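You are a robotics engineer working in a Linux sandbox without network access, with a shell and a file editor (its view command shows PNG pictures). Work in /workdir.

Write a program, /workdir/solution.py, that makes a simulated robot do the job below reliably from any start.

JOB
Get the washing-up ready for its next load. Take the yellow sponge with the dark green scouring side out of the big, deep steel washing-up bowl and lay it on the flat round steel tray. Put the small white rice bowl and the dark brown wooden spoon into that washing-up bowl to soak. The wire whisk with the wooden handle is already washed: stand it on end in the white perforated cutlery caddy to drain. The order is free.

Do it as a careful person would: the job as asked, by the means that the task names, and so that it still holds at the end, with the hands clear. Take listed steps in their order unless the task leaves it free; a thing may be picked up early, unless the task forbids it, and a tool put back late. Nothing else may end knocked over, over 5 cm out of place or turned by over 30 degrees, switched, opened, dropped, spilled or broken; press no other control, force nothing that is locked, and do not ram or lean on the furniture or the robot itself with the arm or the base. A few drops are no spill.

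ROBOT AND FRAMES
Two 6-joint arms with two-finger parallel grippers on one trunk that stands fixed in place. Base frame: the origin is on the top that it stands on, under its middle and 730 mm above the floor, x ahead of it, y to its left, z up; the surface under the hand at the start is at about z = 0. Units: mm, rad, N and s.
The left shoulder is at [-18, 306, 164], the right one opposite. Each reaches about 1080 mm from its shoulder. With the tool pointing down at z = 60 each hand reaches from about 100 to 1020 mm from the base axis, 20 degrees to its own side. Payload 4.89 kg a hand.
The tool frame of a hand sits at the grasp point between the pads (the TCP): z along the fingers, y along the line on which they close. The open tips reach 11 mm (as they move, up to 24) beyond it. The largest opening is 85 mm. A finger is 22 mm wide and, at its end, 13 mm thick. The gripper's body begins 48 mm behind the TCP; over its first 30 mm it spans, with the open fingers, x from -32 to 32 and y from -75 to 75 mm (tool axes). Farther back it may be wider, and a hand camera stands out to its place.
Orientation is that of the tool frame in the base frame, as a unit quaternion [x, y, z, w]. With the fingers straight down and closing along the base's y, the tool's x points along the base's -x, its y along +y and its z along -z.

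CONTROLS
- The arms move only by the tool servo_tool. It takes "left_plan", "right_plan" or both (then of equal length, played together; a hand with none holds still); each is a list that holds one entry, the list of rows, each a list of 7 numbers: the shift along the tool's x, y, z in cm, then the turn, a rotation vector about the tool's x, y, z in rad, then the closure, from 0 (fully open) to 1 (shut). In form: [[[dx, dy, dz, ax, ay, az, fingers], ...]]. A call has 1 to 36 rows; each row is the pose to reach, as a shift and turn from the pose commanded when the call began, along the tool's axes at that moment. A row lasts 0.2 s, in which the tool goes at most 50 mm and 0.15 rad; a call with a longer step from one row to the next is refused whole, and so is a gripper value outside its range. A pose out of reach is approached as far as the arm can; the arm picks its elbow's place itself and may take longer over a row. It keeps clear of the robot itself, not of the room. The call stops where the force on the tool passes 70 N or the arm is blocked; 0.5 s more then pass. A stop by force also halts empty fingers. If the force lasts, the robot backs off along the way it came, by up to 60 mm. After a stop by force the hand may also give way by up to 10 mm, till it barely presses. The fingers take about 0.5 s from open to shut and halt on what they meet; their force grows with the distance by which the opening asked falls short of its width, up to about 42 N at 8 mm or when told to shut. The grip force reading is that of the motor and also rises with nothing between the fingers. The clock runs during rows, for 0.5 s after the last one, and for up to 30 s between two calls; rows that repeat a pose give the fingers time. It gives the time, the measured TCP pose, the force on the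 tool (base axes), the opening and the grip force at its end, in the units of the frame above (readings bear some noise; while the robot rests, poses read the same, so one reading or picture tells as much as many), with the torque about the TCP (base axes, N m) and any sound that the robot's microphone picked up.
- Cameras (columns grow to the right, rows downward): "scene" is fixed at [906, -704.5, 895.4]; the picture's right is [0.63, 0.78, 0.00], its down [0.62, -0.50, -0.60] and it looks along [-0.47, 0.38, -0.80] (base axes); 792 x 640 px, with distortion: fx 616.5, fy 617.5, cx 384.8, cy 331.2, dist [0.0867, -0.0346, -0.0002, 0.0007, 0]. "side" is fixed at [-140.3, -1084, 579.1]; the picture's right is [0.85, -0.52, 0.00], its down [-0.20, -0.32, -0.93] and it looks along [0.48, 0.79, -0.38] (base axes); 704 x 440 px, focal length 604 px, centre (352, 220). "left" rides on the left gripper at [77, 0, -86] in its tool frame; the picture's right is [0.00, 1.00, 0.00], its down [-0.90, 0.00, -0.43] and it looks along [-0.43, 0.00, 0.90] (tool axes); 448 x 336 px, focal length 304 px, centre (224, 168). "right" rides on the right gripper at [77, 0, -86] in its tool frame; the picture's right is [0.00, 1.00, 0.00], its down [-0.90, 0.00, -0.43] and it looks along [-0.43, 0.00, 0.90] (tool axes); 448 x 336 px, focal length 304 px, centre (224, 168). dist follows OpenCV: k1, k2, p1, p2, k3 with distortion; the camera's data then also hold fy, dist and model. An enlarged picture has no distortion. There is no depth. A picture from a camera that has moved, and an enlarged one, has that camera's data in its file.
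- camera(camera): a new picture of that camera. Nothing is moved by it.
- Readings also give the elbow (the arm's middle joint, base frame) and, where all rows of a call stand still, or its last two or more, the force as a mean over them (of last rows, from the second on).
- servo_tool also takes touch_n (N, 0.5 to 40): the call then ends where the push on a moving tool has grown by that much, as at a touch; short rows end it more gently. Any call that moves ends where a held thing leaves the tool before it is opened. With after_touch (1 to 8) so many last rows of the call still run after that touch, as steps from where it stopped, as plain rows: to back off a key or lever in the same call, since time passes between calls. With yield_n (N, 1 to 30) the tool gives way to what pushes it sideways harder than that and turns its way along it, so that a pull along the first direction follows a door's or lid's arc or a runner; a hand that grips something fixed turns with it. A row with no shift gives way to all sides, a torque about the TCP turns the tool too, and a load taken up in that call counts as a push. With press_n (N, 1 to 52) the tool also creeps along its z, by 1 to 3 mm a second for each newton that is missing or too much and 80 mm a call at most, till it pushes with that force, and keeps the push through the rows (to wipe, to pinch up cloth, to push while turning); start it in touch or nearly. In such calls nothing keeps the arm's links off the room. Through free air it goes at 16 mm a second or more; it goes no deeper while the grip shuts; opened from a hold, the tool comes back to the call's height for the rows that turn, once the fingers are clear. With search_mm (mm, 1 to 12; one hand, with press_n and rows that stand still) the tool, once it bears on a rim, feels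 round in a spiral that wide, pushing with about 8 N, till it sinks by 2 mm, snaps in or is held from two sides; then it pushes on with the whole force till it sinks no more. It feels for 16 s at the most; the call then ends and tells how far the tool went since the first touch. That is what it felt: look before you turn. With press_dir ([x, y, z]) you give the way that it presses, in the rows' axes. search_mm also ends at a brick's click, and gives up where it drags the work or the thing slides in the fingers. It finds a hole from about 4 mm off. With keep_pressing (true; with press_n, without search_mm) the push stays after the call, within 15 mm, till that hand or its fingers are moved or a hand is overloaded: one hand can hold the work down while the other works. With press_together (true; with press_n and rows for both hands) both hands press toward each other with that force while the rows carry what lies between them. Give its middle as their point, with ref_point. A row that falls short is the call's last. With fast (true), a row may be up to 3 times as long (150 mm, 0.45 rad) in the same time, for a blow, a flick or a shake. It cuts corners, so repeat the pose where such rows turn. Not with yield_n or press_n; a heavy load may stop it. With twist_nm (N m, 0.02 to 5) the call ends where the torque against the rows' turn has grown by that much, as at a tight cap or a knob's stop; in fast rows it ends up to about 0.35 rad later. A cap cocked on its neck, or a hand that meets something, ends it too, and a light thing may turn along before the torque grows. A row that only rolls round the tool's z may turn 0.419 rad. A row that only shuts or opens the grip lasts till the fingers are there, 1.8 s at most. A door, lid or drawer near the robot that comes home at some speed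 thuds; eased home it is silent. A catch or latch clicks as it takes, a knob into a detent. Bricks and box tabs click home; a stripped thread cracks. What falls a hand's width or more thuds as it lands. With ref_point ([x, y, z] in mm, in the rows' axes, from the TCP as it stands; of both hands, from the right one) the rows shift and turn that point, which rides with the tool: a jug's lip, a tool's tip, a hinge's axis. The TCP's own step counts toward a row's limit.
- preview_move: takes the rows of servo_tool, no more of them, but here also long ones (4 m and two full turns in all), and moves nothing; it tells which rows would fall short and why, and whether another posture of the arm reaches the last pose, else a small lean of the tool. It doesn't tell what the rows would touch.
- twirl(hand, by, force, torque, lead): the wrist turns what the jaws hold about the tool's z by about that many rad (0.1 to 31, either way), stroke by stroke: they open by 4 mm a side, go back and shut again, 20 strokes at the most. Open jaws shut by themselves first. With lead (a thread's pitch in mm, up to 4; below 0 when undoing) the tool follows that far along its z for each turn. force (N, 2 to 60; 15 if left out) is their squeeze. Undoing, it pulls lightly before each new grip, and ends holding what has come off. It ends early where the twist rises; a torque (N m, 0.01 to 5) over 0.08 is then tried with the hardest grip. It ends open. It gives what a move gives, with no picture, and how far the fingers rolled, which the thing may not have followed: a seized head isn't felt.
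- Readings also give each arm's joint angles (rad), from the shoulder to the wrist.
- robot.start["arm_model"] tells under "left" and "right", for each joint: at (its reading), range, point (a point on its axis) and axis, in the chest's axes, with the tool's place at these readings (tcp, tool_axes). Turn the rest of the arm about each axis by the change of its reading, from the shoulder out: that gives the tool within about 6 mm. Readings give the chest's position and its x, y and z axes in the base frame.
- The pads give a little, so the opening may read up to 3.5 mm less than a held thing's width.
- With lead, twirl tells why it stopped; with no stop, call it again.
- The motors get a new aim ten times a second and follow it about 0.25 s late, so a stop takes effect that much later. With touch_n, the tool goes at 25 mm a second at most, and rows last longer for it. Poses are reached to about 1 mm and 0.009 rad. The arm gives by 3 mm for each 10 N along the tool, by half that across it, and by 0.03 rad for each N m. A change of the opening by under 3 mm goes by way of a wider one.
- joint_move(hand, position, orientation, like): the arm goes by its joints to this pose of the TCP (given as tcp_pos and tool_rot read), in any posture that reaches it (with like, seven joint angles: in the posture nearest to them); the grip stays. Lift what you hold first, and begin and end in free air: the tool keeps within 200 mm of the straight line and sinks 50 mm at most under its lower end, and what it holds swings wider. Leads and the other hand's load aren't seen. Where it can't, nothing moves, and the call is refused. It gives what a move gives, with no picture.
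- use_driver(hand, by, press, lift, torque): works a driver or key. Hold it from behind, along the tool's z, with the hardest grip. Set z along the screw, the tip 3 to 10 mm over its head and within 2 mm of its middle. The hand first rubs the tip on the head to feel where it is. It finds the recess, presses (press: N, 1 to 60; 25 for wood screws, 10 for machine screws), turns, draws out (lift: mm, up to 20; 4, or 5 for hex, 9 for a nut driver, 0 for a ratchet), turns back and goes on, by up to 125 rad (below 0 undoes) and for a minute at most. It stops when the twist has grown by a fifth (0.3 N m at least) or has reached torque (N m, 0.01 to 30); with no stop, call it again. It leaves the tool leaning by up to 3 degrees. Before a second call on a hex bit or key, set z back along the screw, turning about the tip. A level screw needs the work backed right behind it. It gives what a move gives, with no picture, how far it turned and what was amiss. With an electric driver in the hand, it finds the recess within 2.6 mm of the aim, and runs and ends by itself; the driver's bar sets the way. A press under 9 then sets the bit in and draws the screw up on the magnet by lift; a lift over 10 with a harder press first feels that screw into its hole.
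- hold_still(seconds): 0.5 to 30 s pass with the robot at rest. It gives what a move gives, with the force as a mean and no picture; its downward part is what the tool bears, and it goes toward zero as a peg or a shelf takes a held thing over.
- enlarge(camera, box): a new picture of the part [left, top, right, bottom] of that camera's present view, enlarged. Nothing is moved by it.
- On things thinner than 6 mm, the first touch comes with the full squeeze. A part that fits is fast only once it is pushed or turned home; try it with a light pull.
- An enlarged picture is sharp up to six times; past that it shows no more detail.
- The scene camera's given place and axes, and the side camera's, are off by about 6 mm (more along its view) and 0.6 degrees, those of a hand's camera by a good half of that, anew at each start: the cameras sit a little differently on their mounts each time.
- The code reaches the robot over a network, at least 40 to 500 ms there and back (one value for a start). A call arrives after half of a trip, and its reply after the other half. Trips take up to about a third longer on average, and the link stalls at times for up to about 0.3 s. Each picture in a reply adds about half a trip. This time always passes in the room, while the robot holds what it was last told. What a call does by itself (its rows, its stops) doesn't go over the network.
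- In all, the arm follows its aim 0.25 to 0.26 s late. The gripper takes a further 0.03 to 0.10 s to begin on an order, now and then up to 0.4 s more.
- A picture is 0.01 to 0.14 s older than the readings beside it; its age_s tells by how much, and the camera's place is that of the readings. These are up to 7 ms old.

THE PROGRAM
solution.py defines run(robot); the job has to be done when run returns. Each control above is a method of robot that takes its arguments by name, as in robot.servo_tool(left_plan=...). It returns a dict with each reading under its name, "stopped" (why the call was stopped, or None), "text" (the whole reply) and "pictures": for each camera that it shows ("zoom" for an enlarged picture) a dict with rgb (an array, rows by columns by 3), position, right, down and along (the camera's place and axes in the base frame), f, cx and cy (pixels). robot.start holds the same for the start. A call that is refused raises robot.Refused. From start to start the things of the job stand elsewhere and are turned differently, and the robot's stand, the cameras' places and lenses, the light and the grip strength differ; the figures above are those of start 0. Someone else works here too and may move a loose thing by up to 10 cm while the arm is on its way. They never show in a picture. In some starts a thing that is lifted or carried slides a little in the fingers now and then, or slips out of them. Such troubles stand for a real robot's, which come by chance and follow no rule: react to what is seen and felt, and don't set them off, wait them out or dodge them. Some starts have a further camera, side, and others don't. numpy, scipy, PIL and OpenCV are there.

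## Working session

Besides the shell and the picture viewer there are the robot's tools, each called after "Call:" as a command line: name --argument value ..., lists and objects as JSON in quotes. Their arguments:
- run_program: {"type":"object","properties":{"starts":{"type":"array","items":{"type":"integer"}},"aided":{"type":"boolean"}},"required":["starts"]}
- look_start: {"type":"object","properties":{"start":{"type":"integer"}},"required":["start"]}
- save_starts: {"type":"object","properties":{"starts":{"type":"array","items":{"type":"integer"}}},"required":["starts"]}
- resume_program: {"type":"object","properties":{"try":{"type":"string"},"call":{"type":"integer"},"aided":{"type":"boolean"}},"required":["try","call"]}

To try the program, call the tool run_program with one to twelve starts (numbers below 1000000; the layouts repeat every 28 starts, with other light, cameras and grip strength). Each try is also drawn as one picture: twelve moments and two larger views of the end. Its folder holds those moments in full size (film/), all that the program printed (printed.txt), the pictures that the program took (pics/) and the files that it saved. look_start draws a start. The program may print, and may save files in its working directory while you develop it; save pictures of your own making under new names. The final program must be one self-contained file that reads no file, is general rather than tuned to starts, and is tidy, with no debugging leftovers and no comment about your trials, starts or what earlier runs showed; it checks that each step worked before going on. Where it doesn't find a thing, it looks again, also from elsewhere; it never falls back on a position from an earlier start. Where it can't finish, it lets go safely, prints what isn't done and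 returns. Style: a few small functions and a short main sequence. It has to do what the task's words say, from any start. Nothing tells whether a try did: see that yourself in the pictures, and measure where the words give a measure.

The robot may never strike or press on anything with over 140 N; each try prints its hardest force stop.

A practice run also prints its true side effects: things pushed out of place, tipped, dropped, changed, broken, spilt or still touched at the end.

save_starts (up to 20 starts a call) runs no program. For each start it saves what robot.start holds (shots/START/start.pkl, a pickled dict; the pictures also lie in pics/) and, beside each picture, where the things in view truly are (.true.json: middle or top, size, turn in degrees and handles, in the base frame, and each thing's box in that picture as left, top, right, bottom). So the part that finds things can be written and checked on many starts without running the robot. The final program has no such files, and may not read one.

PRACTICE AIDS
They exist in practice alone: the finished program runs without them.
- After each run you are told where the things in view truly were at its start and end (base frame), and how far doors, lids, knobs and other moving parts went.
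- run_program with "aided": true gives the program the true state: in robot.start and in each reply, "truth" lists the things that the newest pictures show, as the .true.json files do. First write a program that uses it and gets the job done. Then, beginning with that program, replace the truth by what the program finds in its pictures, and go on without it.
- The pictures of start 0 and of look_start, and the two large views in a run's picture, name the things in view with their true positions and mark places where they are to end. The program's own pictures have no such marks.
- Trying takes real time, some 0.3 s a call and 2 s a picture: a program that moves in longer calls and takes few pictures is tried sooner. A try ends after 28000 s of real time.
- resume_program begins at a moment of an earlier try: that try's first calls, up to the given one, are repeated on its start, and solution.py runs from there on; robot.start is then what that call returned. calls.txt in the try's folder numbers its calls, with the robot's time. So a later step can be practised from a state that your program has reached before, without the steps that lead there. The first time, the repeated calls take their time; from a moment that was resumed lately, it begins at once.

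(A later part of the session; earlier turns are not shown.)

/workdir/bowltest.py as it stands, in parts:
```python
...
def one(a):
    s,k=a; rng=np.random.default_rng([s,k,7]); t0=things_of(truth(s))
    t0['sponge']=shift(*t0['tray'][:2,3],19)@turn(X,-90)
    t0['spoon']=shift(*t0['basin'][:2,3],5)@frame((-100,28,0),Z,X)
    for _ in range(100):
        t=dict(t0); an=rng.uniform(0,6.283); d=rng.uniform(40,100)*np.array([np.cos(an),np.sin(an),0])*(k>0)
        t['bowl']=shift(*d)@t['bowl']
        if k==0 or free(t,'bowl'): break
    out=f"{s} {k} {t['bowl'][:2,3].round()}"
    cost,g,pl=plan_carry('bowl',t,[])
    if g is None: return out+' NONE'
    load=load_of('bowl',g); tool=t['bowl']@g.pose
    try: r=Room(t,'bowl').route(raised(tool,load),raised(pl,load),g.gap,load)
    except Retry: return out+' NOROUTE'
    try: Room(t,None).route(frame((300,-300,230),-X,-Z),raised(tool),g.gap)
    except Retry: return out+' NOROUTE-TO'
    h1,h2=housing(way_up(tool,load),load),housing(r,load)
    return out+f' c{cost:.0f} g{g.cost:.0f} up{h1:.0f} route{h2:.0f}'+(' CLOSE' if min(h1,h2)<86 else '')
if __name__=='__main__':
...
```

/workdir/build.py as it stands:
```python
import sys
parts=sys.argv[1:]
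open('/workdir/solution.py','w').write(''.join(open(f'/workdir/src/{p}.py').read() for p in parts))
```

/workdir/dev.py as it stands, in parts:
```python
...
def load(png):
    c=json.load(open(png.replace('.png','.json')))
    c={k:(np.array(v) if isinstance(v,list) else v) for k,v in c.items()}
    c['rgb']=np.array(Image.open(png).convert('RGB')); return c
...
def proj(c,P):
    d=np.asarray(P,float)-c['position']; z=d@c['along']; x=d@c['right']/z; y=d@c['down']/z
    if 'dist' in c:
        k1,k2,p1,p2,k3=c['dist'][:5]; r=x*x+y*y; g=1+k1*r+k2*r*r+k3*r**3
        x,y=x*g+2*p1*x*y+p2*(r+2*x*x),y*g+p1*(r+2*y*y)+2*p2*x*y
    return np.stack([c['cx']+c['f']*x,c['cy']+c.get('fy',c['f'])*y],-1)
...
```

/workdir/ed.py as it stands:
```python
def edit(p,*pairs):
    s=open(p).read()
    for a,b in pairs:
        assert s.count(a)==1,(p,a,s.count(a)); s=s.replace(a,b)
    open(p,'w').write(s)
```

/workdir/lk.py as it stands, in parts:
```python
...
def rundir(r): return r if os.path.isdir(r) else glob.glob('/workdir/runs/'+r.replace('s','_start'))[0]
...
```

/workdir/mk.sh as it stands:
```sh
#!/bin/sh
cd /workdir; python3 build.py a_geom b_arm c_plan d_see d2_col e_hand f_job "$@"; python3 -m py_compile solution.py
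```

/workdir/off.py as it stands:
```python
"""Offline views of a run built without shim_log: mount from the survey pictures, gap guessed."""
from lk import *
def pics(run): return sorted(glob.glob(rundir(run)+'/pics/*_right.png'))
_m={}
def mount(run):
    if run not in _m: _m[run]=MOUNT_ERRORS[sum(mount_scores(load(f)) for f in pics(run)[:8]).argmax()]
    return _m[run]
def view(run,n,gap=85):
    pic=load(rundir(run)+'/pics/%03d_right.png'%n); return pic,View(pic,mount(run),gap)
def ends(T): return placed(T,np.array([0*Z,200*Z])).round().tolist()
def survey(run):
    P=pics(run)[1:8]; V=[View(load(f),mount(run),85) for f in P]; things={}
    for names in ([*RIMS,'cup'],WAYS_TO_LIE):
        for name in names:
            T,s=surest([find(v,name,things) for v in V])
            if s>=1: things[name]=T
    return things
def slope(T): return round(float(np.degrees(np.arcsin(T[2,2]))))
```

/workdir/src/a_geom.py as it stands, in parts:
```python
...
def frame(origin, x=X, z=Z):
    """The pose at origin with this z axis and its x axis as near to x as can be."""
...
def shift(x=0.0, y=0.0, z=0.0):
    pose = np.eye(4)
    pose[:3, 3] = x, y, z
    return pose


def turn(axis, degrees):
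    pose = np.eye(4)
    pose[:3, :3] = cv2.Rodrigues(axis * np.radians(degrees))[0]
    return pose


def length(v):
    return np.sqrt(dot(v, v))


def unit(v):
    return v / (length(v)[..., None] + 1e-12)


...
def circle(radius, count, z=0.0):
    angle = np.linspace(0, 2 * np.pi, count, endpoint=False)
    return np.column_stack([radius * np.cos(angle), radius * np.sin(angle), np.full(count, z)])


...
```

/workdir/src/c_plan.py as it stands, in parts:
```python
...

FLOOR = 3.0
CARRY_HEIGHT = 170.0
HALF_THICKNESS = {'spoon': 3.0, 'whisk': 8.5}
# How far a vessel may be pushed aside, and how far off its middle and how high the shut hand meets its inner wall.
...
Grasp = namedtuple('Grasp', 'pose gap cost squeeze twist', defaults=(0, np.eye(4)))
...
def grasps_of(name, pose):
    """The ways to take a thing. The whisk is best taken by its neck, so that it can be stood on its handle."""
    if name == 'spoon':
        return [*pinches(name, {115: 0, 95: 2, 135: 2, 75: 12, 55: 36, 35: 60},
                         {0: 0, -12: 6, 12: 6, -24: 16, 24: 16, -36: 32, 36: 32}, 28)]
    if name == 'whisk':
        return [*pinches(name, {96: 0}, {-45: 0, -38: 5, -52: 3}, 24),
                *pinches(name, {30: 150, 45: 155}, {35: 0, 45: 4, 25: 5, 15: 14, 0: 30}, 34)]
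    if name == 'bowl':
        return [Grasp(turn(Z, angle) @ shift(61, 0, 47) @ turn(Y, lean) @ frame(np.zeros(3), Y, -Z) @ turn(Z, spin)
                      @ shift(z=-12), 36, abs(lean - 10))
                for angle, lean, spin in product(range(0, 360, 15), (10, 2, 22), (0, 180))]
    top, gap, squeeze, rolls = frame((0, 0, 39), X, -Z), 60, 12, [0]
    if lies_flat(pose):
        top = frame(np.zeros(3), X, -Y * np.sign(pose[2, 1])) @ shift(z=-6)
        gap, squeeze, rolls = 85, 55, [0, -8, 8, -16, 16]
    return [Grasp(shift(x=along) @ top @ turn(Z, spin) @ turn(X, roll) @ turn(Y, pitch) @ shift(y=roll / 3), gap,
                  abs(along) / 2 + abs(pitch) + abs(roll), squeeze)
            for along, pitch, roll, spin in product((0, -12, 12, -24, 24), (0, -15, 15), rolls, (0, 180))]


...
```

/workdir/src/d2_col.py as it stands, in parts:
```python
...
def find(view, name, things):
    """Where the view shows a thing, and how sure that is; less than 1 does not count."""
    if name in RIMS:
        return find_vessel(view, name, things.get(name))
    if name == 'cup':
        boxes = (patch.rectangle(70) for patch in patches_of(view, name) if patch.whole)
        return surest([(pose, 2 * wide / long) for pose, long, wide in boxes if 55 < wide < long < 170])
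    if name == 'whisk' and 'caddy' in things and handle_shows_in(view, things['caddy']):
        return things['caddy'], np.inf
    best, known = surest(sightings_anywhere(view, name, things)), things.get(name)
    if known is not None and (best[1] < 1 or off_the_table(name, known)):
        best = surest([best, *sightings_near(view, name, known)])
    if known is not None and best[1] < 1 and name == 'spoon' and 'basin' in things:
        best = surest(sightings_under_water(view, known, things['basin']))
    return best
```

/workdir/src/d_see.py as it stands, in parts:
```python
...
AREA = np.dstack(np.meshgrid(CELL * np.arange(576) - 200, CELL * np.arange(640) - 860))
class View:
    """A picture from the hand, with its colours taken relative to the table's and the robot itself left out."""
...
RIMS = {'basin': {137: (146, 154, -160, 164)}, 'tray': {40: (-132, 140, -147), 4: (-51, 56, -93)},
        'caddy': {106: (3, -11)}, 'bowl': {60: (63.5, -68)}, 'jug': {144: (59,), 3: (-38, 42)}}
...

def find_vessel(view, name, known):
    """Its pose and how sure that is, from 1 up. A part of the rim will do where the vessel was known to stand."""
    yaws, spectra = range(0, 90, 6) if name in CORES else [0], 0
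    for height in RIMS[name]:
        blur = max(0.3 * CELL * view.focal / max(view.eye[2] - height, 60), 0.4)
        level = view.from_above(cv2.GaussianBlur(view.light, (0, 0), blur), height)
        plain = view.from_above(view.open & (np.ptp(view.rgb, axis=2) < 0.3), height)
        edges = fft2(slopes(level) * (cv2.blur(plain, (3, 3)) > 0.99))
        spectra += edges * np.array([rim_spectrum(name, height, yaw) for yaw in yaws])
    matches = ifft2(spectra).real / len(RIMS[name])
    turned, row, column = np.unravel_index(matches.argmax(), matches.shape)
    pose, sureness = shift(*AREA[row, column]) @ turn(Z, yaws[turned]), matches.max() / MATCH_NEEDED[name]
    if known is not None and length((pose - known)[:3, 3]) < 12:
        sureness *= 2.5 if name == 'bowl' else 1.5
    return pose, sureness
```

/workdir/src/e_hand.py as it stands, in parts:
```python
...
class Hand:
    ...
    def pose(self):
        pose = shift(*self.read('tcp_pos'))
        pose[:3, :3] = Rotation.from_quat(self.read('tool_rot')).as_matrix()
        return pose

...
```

View /tmp/m.png

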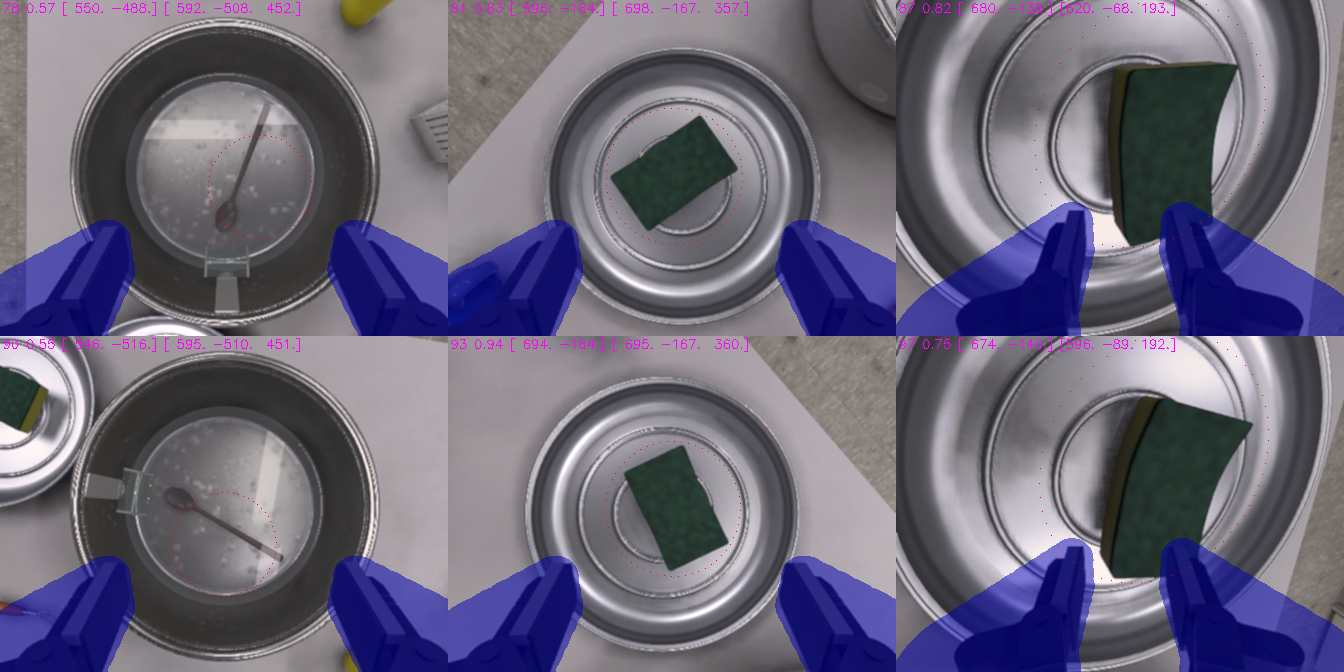

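```bash
cd /workdir && export OMP_NUM_THREADS=1 OPENBLAS_NUM_THREADS=1 && cat > phantom.py <<'EOF'
from off import *
import pickle
def one(run):
    out=[]
    P=pics(run)[1:]; things=survey(run)
    for f in P:
        pic=load(f)
        if pic['position'][2]<300: continue
        v=View(pic,mount(run),85); T,s=find_vessel(v,'bowl',None)
        out.append((run,int(os.path.basename(f)[:3]),s,T[:2,3],{k:things[k][:2,3] for k in RIMS if k in things},np.array(pic['position'])))
    return out
if __name__=='__main__':
    from multiprocessing import Pool
    runs=sorted(sum((glob.glob(f'runs/{r}_start*') for r in sys.argv[1:]),[]))
    with Pool(2) as p: R=sum(p.map(one,runs),[])
    pickle.dump(R,open('/tmp/phantom.pkl','wb'))
    for run,n,s,xy,th,eye in sorted(R,key=lambda r:-r[2]):
        near={k:int(length(xy-v)) for k,v in th.items()}
        if near.get('bowl',999)>12 and s>0.7 and not (near.get('basin',999)<45 and s>1.2): print(run[5:],n,'%.2f'%s,xy,{k:d for k,d in near.items() if d<170},eye.round())
EOF
time python3 phantom.py 054 053 049 048 | head -120
```

```text
048_start1033 101 1.78 [ 164. -110.] {'bowl': 160} [ 187. -181.  360.]
053_start1072 99 1.74 [ 184. -266.] {'caddy': 159, 'bowl': 59} [ 137. -245.  359.]
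053_start1089 121 1.71 [ -20. -160.] {'bowl': 77} [  44. -218.  355.]
054_start1059 97 1.66 [  90. -142.] {'bowl': 14} [ 105. -131.  360.]
048_start1025 133 1.66 [ 260. -102.] {'bowl': 84} [ 172. -102.  362.]
048_start1034 115 1.65 [ 282. -136.] {'bowl': 140} [ 236. -178.  364.]
054_start1059 107 1.60 [ 120. -184.] {'bowl': 48} [  88. -143.  360.]
054_start1058 94 1.57 [  90. -198.] {'bowl': 96} [  -2. -172.  360.]
053_start1083 94 1.53 [  62. -160.] {'bowl': 69} [  10. -215.  361.]
048_start1026 92 1.50 [  66. -152.] {'bowl': 76} [ -13. -165.  360.]
048_start1030 92 1.46 [  18. -230.] {'bowl': 65} [  -3. -170.  357.]
048_start1027 92 1.45 [  76. -162.] {'bowl': 80} [   9. -208.  357.]
048_start1034 98 1.43 [ 238. -178.] {'bowl': 80} [ 170. -221.  359.]
048_start1029 91 1.43 [ 236. -192.] {'bowl': 62} [ 177. -189.  360.]
049_start1042 175 1.02 [ 582. -496.] {'basin': 18} [ 468. -337.  342.]
054_start1050 48 1.01 [ 696. -164.] {'tray': 10} [ 710. -167.  350.]
054_start1050 240 0.98 [ 694. -162.] {'tray': 8} [ 701. -144.  359.]
048_start1032 49 0.97 [ 600. -202.] {'tray': 12} [ 607. -204.  351.]
054_start1050 113 0.96 [ 694. -164.] {'tray': 8} [ 695. -170.  358.]
049_start1039 49 0.95 [ 686. -112.] {'tray': 13} [ 697. -113.  351.]
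054_start1050 177 0.95 [ 694. -164.] {'tray': 8} [ 694. -164.  361.]
054_start1050 93 0.94 [ 694. -164.] {'tray': 8} [ 695. -167.  360.]
049_start1042 205 0.93 [ 582. -494.] {'basin': 19} [ 528. -292.  345.]
048_start1030 48 0.93 [ 600. -102.] {'tray': 12} [ 608. -104.  351.]
054_start1050 195 0.92 [ 692. -166.] {'tray': 7} [ 693. -166.  358.]
049_start1037 49 0.92 [ 602. -104.] {'tray': 18} [ 609. -104.  351.]
054_start1050 248 0.92 [ 688. -172.] {'tray': 10} [ 673. -196.  360.]
054_start1050 159 0.92 [ 694. -164.] {'tray': 8} [ 698. -166.  362.]
054_start1050 168 0.90 [ 694. -164.] {'tray': 8} [ 696. -164.  358.]
054_start1050 222 0.90 [ 692. -164.] {'tray': 6} [ 691. -161.  359.]
053_start1076 48 0.90 [ 596. -102.] {'tray': 10} [ 606. -105.  350.]
049_start1047 49 0.89 [ 550. -152.] {'tray': 10} [ 561. -153.  351.]
053_start1089 48 0.89 [604. -48.] {'tray': 12} [613. -44. 352.]
054_start1050 244 0.88 [ 704. -160.] {'tray': 18} [ 765. -143.  360.]
054_start1058 48 0.88 [ 598. -106.] {'tray': 10} [ 609. -108.  351.]
049_start1042 145 0.88 [ 582. -496.] {'basin': 18} [ 468. -339.  318.]
054_start1050 213 0.88 [ 692. -160.] {'tray': 6} [ 690. -171.  359.]
049_start1036 49 0.87 [ 598. -204.] {'tray': 13} [ 604. -212.  351.]
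054_start1050 150 0.87 [ 696. -164.] {'tray': 10} [ 697. -163.  359.]
053_start1068 48 0.87 [620. -94.] {'tray': 10} [628. -89. 351.]
053_start1071 46 0.87 [ 600. -102.] {'tray': 14} [ 608. -103.  349.]
049_start1042 48 0.87 [ 598. -200.] {'tray': 10} [ 611. -196.  350.]
054_start1055 48 0.87 [ 600. -100.] {'tray': 10} [610. -99. 351.]
054_start1059 48 0.87 [ 596. -200.] {'tray': 12} [ 602. -200.  348.]
053_start1084 48 0.87 [600. -98.] {'tray': 16} [608. -98. 352.]
054_start1050 231 0.86 [ 692. -168.] {'tray': 8} [ 692. -166.  359.]
049_start1043 48 0.86 [ 600. -100.] {'tray': 10} [ 611. -105.  351.]
049_start1038 48 0.85 [ 600. -100.] {'tray': 16} [ 606. -102.  352.]
054_start1048 48 0.85 [596. -98.] {'tray': 8} [ 612. -104.  349.]
048_start1024 48 0.85 [ 600. -102.] {'tray': 10} [ 609. -103.  350.]
054_start1051 46 0.85 [ 598. -156.] {'tray': 8} [ 610. -159.  351.]
053_start1073 48 0.85 [ 602. -104.] {'tray': 16} [ 612. -100.  352.]
048_start1026 48 0.85 [ 598. -102.] {'tray': 12} [ 606. -104.  351.]
054_start1052 48 0.85 [ 598. -106.] {'tray': 12} [ 608. -106.  353.]
054_start1056 48 0.85 [ 600. -102.] {'tray': 14} [ 610. -102.  352.]
053_start1069 46 0.85 [ 600. -102.] {'tray': 14} [ 611. -101.  350.]
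054_start1050 246 0.84 [ 688. -154.] {'tray': 8} [671. -93. 360.]
054_start1053 48 0.84 [ 598. -100.] {'tray': 16} [ 602. -102.  350.]
054_start1050 204 0.84 [ 690. -172.] {'tray': 10} [ 695. -172.  360.]
049_start1041 48 0.84 [ 596. -102.] {'tray': 10} [ 605. -101.  349.]
048_start1034 48 0.84 [620. -62.] {'tray': 14} [625. -65. 352.]
053_start1083 48 0.83 [ 598. -102.] {'tray': 10} [ 608. -108.  350.]
054_start1050 81 0.83 [ 696. -164.] {'tray': 10} [ 698. -167.  357.]
048_start1031 49 0.83 [ 600. -204.] {'tray': 14} [ 609. -207.  349.]
049_start1046 47 0.83 [ 602. -102.] {'tray': 10} [ 612. -101.  351.]
048_start1033 48 0.83 [604. -48.] {'tray': 10} [618. -47. 351.]
054_start1054 48 0.82 [ 596. -100.] {'tray': 8} [ 610. -102.  350.]
048_start1027 48 0.82 [598. -94.] {'tray': 12} [607. -94. 352.]
053_start1072 48 0.82 [728. -68.] {'tray': 18} [734. -75. 351.]
049_start1046 20 0.82 [ 598. -118.] {'tray': 18} [ 622. -130.  559.]
049_start1042 280 0.82 [ 586. -502.] {'basin': 11} [ 356. -451.  452.]
048_start1024 19 0.82 [ 600. -118.] {'tray': 18} [ 619. -130.  561.]
054_start1050 186 0.82 [ 692. -166.] {'tray': 7} [ 694. -166.  360.]
054_start1050 103 0.81 [ 692. -166.] {'tray': 7} [ 695. -168.  361.]
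049_start1044 49 0.81 [726. -68.] {'tray': 14} [737. -67. 350.]
049_start1037 20 0.81 [ 596. -120.] {'tray': 20} [ 622. -132.  562.]
048_start1025 48 0.80 [598. -98.] {'tray': 8} [ 612. -101.  351.]
049_start1045 48 0.80 [ 600. -106.] {'tray': 12} [ 610. -105.  348.]
054_start1054 19 0.80 [ 598. -118.] {'tray': 18} [ 620. -134.  562.]
053_start1084 19 0.80 [ 592. -118.] {'tray': 17} [ 619. -128.  559.]
053_start1066 49 0.79 [ 596. -106.] {'tray': 15} [ 602. -107.  353.]
049_start1045 19 0.79 [ 594. -120.] {'tray': 18} [ 623. -132.  557.]
053_start1074 48 0.79 [ 598. -106.] {'tray': 12} [ 603. -106.  349.]
054_start1049 46 0.79 [598. -98.] {'tray': 12} [609. -98. 353.]
048_start1035 48 0.79 [ 598. -146.] {'tray': 15} [ 604. -146.  350.]
053_start1065 48 0.79 [598. -98.] {'tray': 15} [ 605. -102.  352.]
054_start1049 19 0.78 [ 594. -116.] {'tray': 19} [ 619. -129.  559.]
049_start1042 190 0.78 [ 582. -496.] {'basin': 18} [ 468. -334.  344.]
048_start1029 19 0.78 [564. -90.] {'tray': 22} [ 620. -128.  560.]
049_start1042 160 0.77 [ 580. -498.] {'basin': 18} [ 470. -356.  339.]
048_start1027 19 0.77 [ 598. -114.] {'tray': 20} [ 622. -126.  559.]
049_start1040 48 0.77 [614. -96.] {'tray': 10} [624. -94. 350.]
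049_start1047 19 0.77 [ 550. -166.] {'tray': 15} [ 620. -129.  562.]
053_start1071 19 0.77 [ 590. -122.] {'tray': 18} [ 619. -128.  560.]
048_start1025 19 0.76 [ 596. -118.] {'tray': 18} [ 621. -129.  562.]
053_start1089 19 0.76 [596. -76.] {'tray': 24} [ 621. -128.  560.]
054_start1056 19 0.76 [ 590. -120.] {'tray': 18} [ 622. -130.  561.]
048_start1028 48 0.76 [598. -98.] {'tray': 15} [ 604. -101.  351.]
054_start1053 19 0.76 [ 592. -120.] {'tray': 18} [ 618. -129.  561.]
053_start1083 19 0.75 [ 596. -120.] {'tray': 17} [ 620. -131.  561.]
053_start1068 19 0.75 [ 612. -116.] {'tray': 18} [ 617. -126.  559.]
049_start1038 19 0.75 [ 594. -114.] {'tray': 18} [ 618. -129.  559.]
054_start1052 19 0.74 [ 592. -122.] {'tray': 18} [ 620. -132.  562.]
048_start1035 19 0.74 [ 596. -162.] {'tray': 15} [ 620. -132.  561.]
053_start1066 20 0.74 [ 586. -118.] {'tray': 18} [ 619. -127.  562.]
053_start1074 19 0.74 [ 586. -122.] {'tray': 18} [ 615. -133.  560.]
048_start1029 48 0.73 [570. -56.] {'tray': 16} [578. -55. 353.]
048_start1026 19 0.73 [ 596. -118.] {'tray': 20} [ 616. -132.  560.]
054_start1048 19 0.73 [ 596. -116.] {'tray': 19} [ 620. -128.  557.]
048_start1034 19 0.73 [610. -86.] {'tray': 22} [ 620. -129.  558.]
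053_start1069 19 0.73 [ 598. -116.] {'tray': 20} [ 617. -133.  558.]
053_start1073 19 0.72 [ 592. -120.] {'tray': 20} [ 621. -132.  560.]
049_start1043 19 0.72 [ 594. -122.] {'tray': 18} [ 620. -130.  557.]
054_start1053 104 0.71 [ 592. -142.] {'tray': 39} [ 592. -413.  451.]
053_start1076 16 0.71 [572. -64.] {'tray': 36} [468. 101. 580.]
049_start1047 17 0.71 [ 532. -112.] {'tray': 42} [472. 100. 580.]
054_start1055 19 0.71 [ 594. -118.] {'tray': 18} [ 621. -128.  561.]
048_start1031 16 0.71 [ 574. -158.] {'tray': 45} [471. 100. 580.]
049_start1045 88 0.71 [ 594. -140.] {'tray': 38} [ 571. -359.  448.]
048_start1032 19 0.71 [ 596. -208.] {'tray': 11} [ 621. -128.  560.]
real	4m18.443s
user	7m23.864s
sys	0m43.011s
```

```bash
cd /workdir && export OMP_NUM_THREADS=1 OPENBLAS_NUM_THREADS=1 && python3 - <<'EOF'
from ed import edit
edit('src/d_see.py',
('''def find_vessel(view, name, known):
    """Its pose and how sure that is, from 1 up. A part of the rim will do where the vessel was known to stand."""
''','''def find_vessel(view, name, things):
    """Its pose and how sure that is, from 1 up. A part of the rim will do where the vessel was known to stand.
    The rings in the middle of the tray are not taken for the bowl."""
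'''),
('''    turned, row, column = np.unravel_index(matches.argmax(), matches.shape)
''','''    if name == 'bowl' and 'tray' in things:
        matches *= length(AREA - things['tray'][:2, 3]) > 50
    turned, row, column = np.unravel_index(matches.argmax(), matches.shape)
'''),
('''    if known is not None and length((pose - known)[:3, 3]) < 12:
''','''    if name in things and length((pose - things[name])[:3, 3]) < 12:
'''))
edit('src/d2_col.py',('find_vessel(view, name, things.get(name))','find_vessel(view, name, things)'))
edit('src/c_plan.py',
('''    """The ways to take a thing. The whisk is best taken by its neck, so that it can be stood on its handle."""
''','''    """The ways to take a thing. The whisk is best taken by its neck, so that it can be stood on its handle, and the
    bowl, which swings toward the hand if it slips, on the side away from the table's back edge."""
'''),
('''                      @ shift(z=-12), 36, abs(lean - 10))
''','''                      @ shift(z=-12), 36, abs(lean - 10) + max(0, 40 - 0.4 * (pose @ turn(Z, angle) @ shift(100))[0, 3]))
'''))
EOF
sed -n '/^def grasps_of/,/^def resting/p' src/c_plan.py; python3 - <<'EOF'
import sys; sys.path.insert(0,'/workdir')
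from off import *
pic=load(rundir('054s1048')+'/pics/000_scene.png')
print({k:pic[k] for k in pic if k!='rgb'})
from dev import proj
im=pic['rgb'].copy()
for x in (-100,-150,-200):
    P=np.array([[x,y,0] for y in range(-500,100,20)],float)
    for p in proj(pic,P): cv2.circle(im,tuple(np.round(p).astype(int).tolist()),1,(255,0,0),-1)
Image.fromarray(im).save('/tmp/m.png')
EOF
```

```text
def grasps_of(name, pose):
    """The ways to take a thing. The whisk is best taken by its neck, so that it can be stood on its handle, and the
    bowl, which swings toward the hand if it slips, on the side away from the table's back edge."""
    if name == 'spoon':
        return [*pinches(name, {115: 0, 95: 2, 135: 2, 75: 12, 55: 36, 35: 60},
                         {0: 0, -12: 6, 12: 6, -24: 16, 24: 16, -36: 32, 36: 32}, 28)]
    if name == 'whisk':
        return [*pinches(name, {96: 0}, {-45: 0, -38: 5, -52: 3}, 24),
                *pinches(name, {30: 150, 45: 155}, {35: 0, 45: 4, 25: 5, 15: 14, 0: 30}, 34)]
    if name == 'bowl':
        return [Grasp(turn(Z, angle) @ shift(61, 0, 47) @ turn(Y, lean) @ frame(np.zeros(3), Y, -Z) @ turn(Z, spin)
                      @ shift(z=-12), 36, abs(lean - 10) + max(0, 40 - 0.4 * (pose @ turn(Z, angle) @ shift(100))[0, 3]))
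                for angle, lean, spin in product(range(0, 360, 15), (10, 2, 22), (0, 180))]
    top, gap, squeeze, rolls = frame((0, 0, 39), X, -Z), 60, 12, [0]
    if lies_flat(pose):
        top = frame(np.zeros(3), X, -Y * np.sign(pose[2, 1])) @ shift(z=-6)
        gap, squeeze, rolls = 85, 55, [0, -8, 8, -16, 16]
    return [Grasp(shift(x=along) @ top @ turn(Z, spin) @ turn(X, roll) @ turn(Y, pitch) @ shift(y=roll / 3), gap,
                  abs(along) / 2 + abs(pitch) + abs(roll), squeeze)
            for along, pitch, roll, spin in product((0, -12, 12, -24, 24), (0, -15, 15), rolls, (0, 180))]


def resting_places(name, things):
{'position': array([836.5, 214.6, 945.4]), 'right': array([-0.6819,  0.7314,  0.    ]), 'down': array([ 0.5697,  0.5311, -0.6271]), 'along': array([-0.4587, -0.4277, -0.7789]), 'f': 773.5, 'cx': 384.8, 'cy': 331.2, 'fy': 774.8, 'dist': array([ 0.0867, -0.0346, -0.0002,  0.0007,  0.    ]), 'model': 'radial', 'age_s': 0.116}
```

View /tmp/m.png

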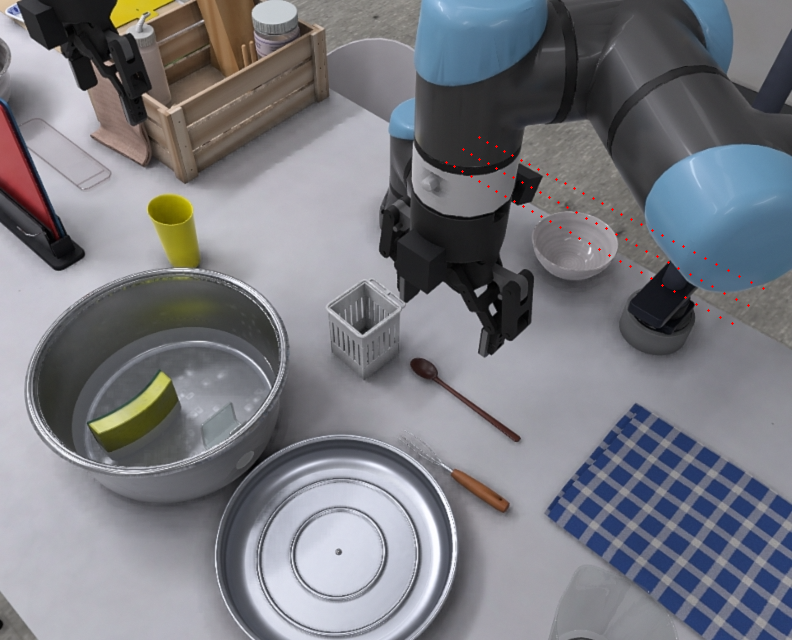

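```bash
cd /workdir && export OMP_NUM_THREADS=1 OPENBLAS_NUM_THREADS=1 && python3 - <<'EOF'
from ed import edit
edit('src/c_plan.py',
('''    """The ways to take a thing. The whisk is best taken by its neck, so that it can be stood on its handle, and the
    bowl, which swings toward the hand if it slips, on the side away from the table's back edge."""
''','''    """The ways to take a thing. The whisk is best taken by its neck, so that it can be stood on its handle."""
'''),
('''        return [Grasp(turn(Z, angle) @ shift(61, 0, 47) @ turn(Y, lean) @ frame(np.zeros(3), Y, -Z) @ turn(Z, spin)
                      @ shift(z=-12), 36, abs(lean - 10) + max(0, 40 - 0.4 * (pose @ turn(Z, angle) @ shift(100))[0, 3]))
                for angle, lean, spin in product(range(0, 360, 15), (10, 2, 22), (0, 180))]
''','''        return [*rim_grasps(pose)]
'''),
('''def grasps_of(name, pose):
''','''def rim_grasps(bowl):
    """Grasps on the bowl's rim. It would fall toward the hand, so the side away from the table's edge is the best."""
    for angle, lean, spin in product(range(0, 360, 15), (10, 2, 22), (0, 180)):
        tool = turn(Z, angle) @ shift(61, 0, 47) @ turn(Y, lean) @ frame(np.zeros(3), Y, -Z) @ turn(Z, spin)
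        from_edge = (bowl @ turn(Z, angle) @ shift(x=100))[0, 3] - BACK_EDGE
        yield Grasp(tool @ shift(z=-12), 36, abs(lean - 10) + 0.4 * max(0, 200 - from_edge))


def grasps_of(name, pose):
'''),
('''FLOOR = 3.0
''','''FLOOR = 3.0
BACK_EDGE = -100.0
'''))
edit('bowltest.py',("    return out+f' c{cost:.0f} g{g.cost:.0f} up","    land=t['bowl'][0,3]+100*unit(g.pose[:2,3])[0]\n    return out+f' land{land:.0f} ang{np.degrees(np.arctan2(g.pose[1,3],g.pose[0,3])):.0f} c{cost:.0f} g{g.cost:.0f} up"))
EOF
time python3 bowltest.py > /tmp/bowl_after2.txt; grep -E "CLOSE|NO" /tmp/bowl_after2.txt; echo; head -28 /tmp/bowl_after2.txt; echo; grep -E "land(-|[0-4]?[0-9] )" /tmp/bowl_after2.txt
```

```text
0 0 [  65. -146.] land152 ang30 c50 g0 up147 route159
1 0 [ 130. -232.] land156 ang75 c45 g0 up115 route129
2 0 [ 100. -242.] land100 ang90 c45 g0 up99 route113
3 0 [  52. -181.] land102 ang60 c46 g0 up131 route144
4 0 [  76. -248.] land26 ang120 c74 g30 up96 route111
5 0 [  40. -192.] land111 ang45 c43 g8 up107 route121
6 0 [ 132. -210.] land182 ang60 c48 g0 up128 route141
7 0 [  19. -241.] land-7 ang105 c89 g43 up95 route110
8 0 [ 130. -239.] land130 ang90 c43 g0 up114 route128
9 0 [ 144. -167.] land231 ang30 c48 g0 up153 route164
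10 0 [ 227. -324.] land277 ang60 c44 g0 up115 route129
11 0 [  72. -158.] land159 ang30 c48 g0 up135 route148
12 0 [ -24. -172.] land73 ang15 c61 g11 up105 route120
13 0 [ 159. -172.] land246 ang30 c47 g0 up156 route167
14 0 [  98. -183.] land169 ang45 c48 g0 up129 route142
15 0 [ 159. -141.] land246 ang30 c48 g0 up186 route196
16 0 [198. -47.] land285 ang30 c48 g0 up295 route301
17 0 [ 172. -101.] land259 ang30 c48 g0 up231 route239
18 0 [ -11. -163.] land89 ang0 c50 g12 up121 route134
19 0 [  11. -211.] land61 ang60 c58 g24 up96 route111
20 0 [  80. -211.] land130 ang60 c42 g8 up103 route117
21 0 [ 173. -192.] land260 ang30 c47 g0 up146 route158
22 0 [  -5. -169.] land92 ang15 c49 g11 up119 route132
23 0 [ 102. -134.] land189 ang30 c50 g0 up170 route180
24 0 [  71. -169.] land158 ang30 c50 g0 up122 route136
25 0 [  33. -213.] land59 ang75 c58 g24 up103 route118
26 0 [ 172. -222.] land243 ang45 c46 g0 up131 route143
27 0 [  66. -169.] land153 ang30 c49 g0 up121 route134

4 0 [  76. -248.] land26 ang120 c74 g30 up96 route111
7 0 [  19. -241.] land-7 ang105 c89 g43 up95 route110
5 1 [  52. -255.] land-35 ang150 c135 g90 up93 route108
12 1 [  -6. -209.] land44 ang60 c66 g31 up101 route115
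20 1 [  11. -214.] land37 ang75 c67 g33 up103 route117
22 1 [  -1. -263.] land-98 ang165 c129 g84 up96 route111
3 2 [  11. -223.] land37 ang75 c71 g25 up95 route110
25 2 [ -24. -242.] land-50 ang105 c102 g68 up97 route112
3 3 [  11. -262.] land-86 ang165 c155 g111 up93 route109
7 3 [ -22. -214.] land28 ang60 c72 g37 up98 route113
19 3 [  57. -237.] land31 ang105 c72 g28 up100 route115
7 4 [ -24. -283.] land-120 ang165 c226 g182 up86 route102
25 4 [ -25. -235.] land-25 ang90 c92 g58 up96 route111
27 4 [  50. -246.] land0 ang120 c85 g40 up96 route111
3 5 [  -8. -223.] land18 ang75 c75 g41 up95 route110
12 5 [ -25. -249.] land-51 ang105 c107 g61 up95 route110
real	2m36.940s
user	4m55.474s
sys	0m13.741s
```

```bash
cd /workdir && ./mk.sh shim_log
```

```text
(no output)
```

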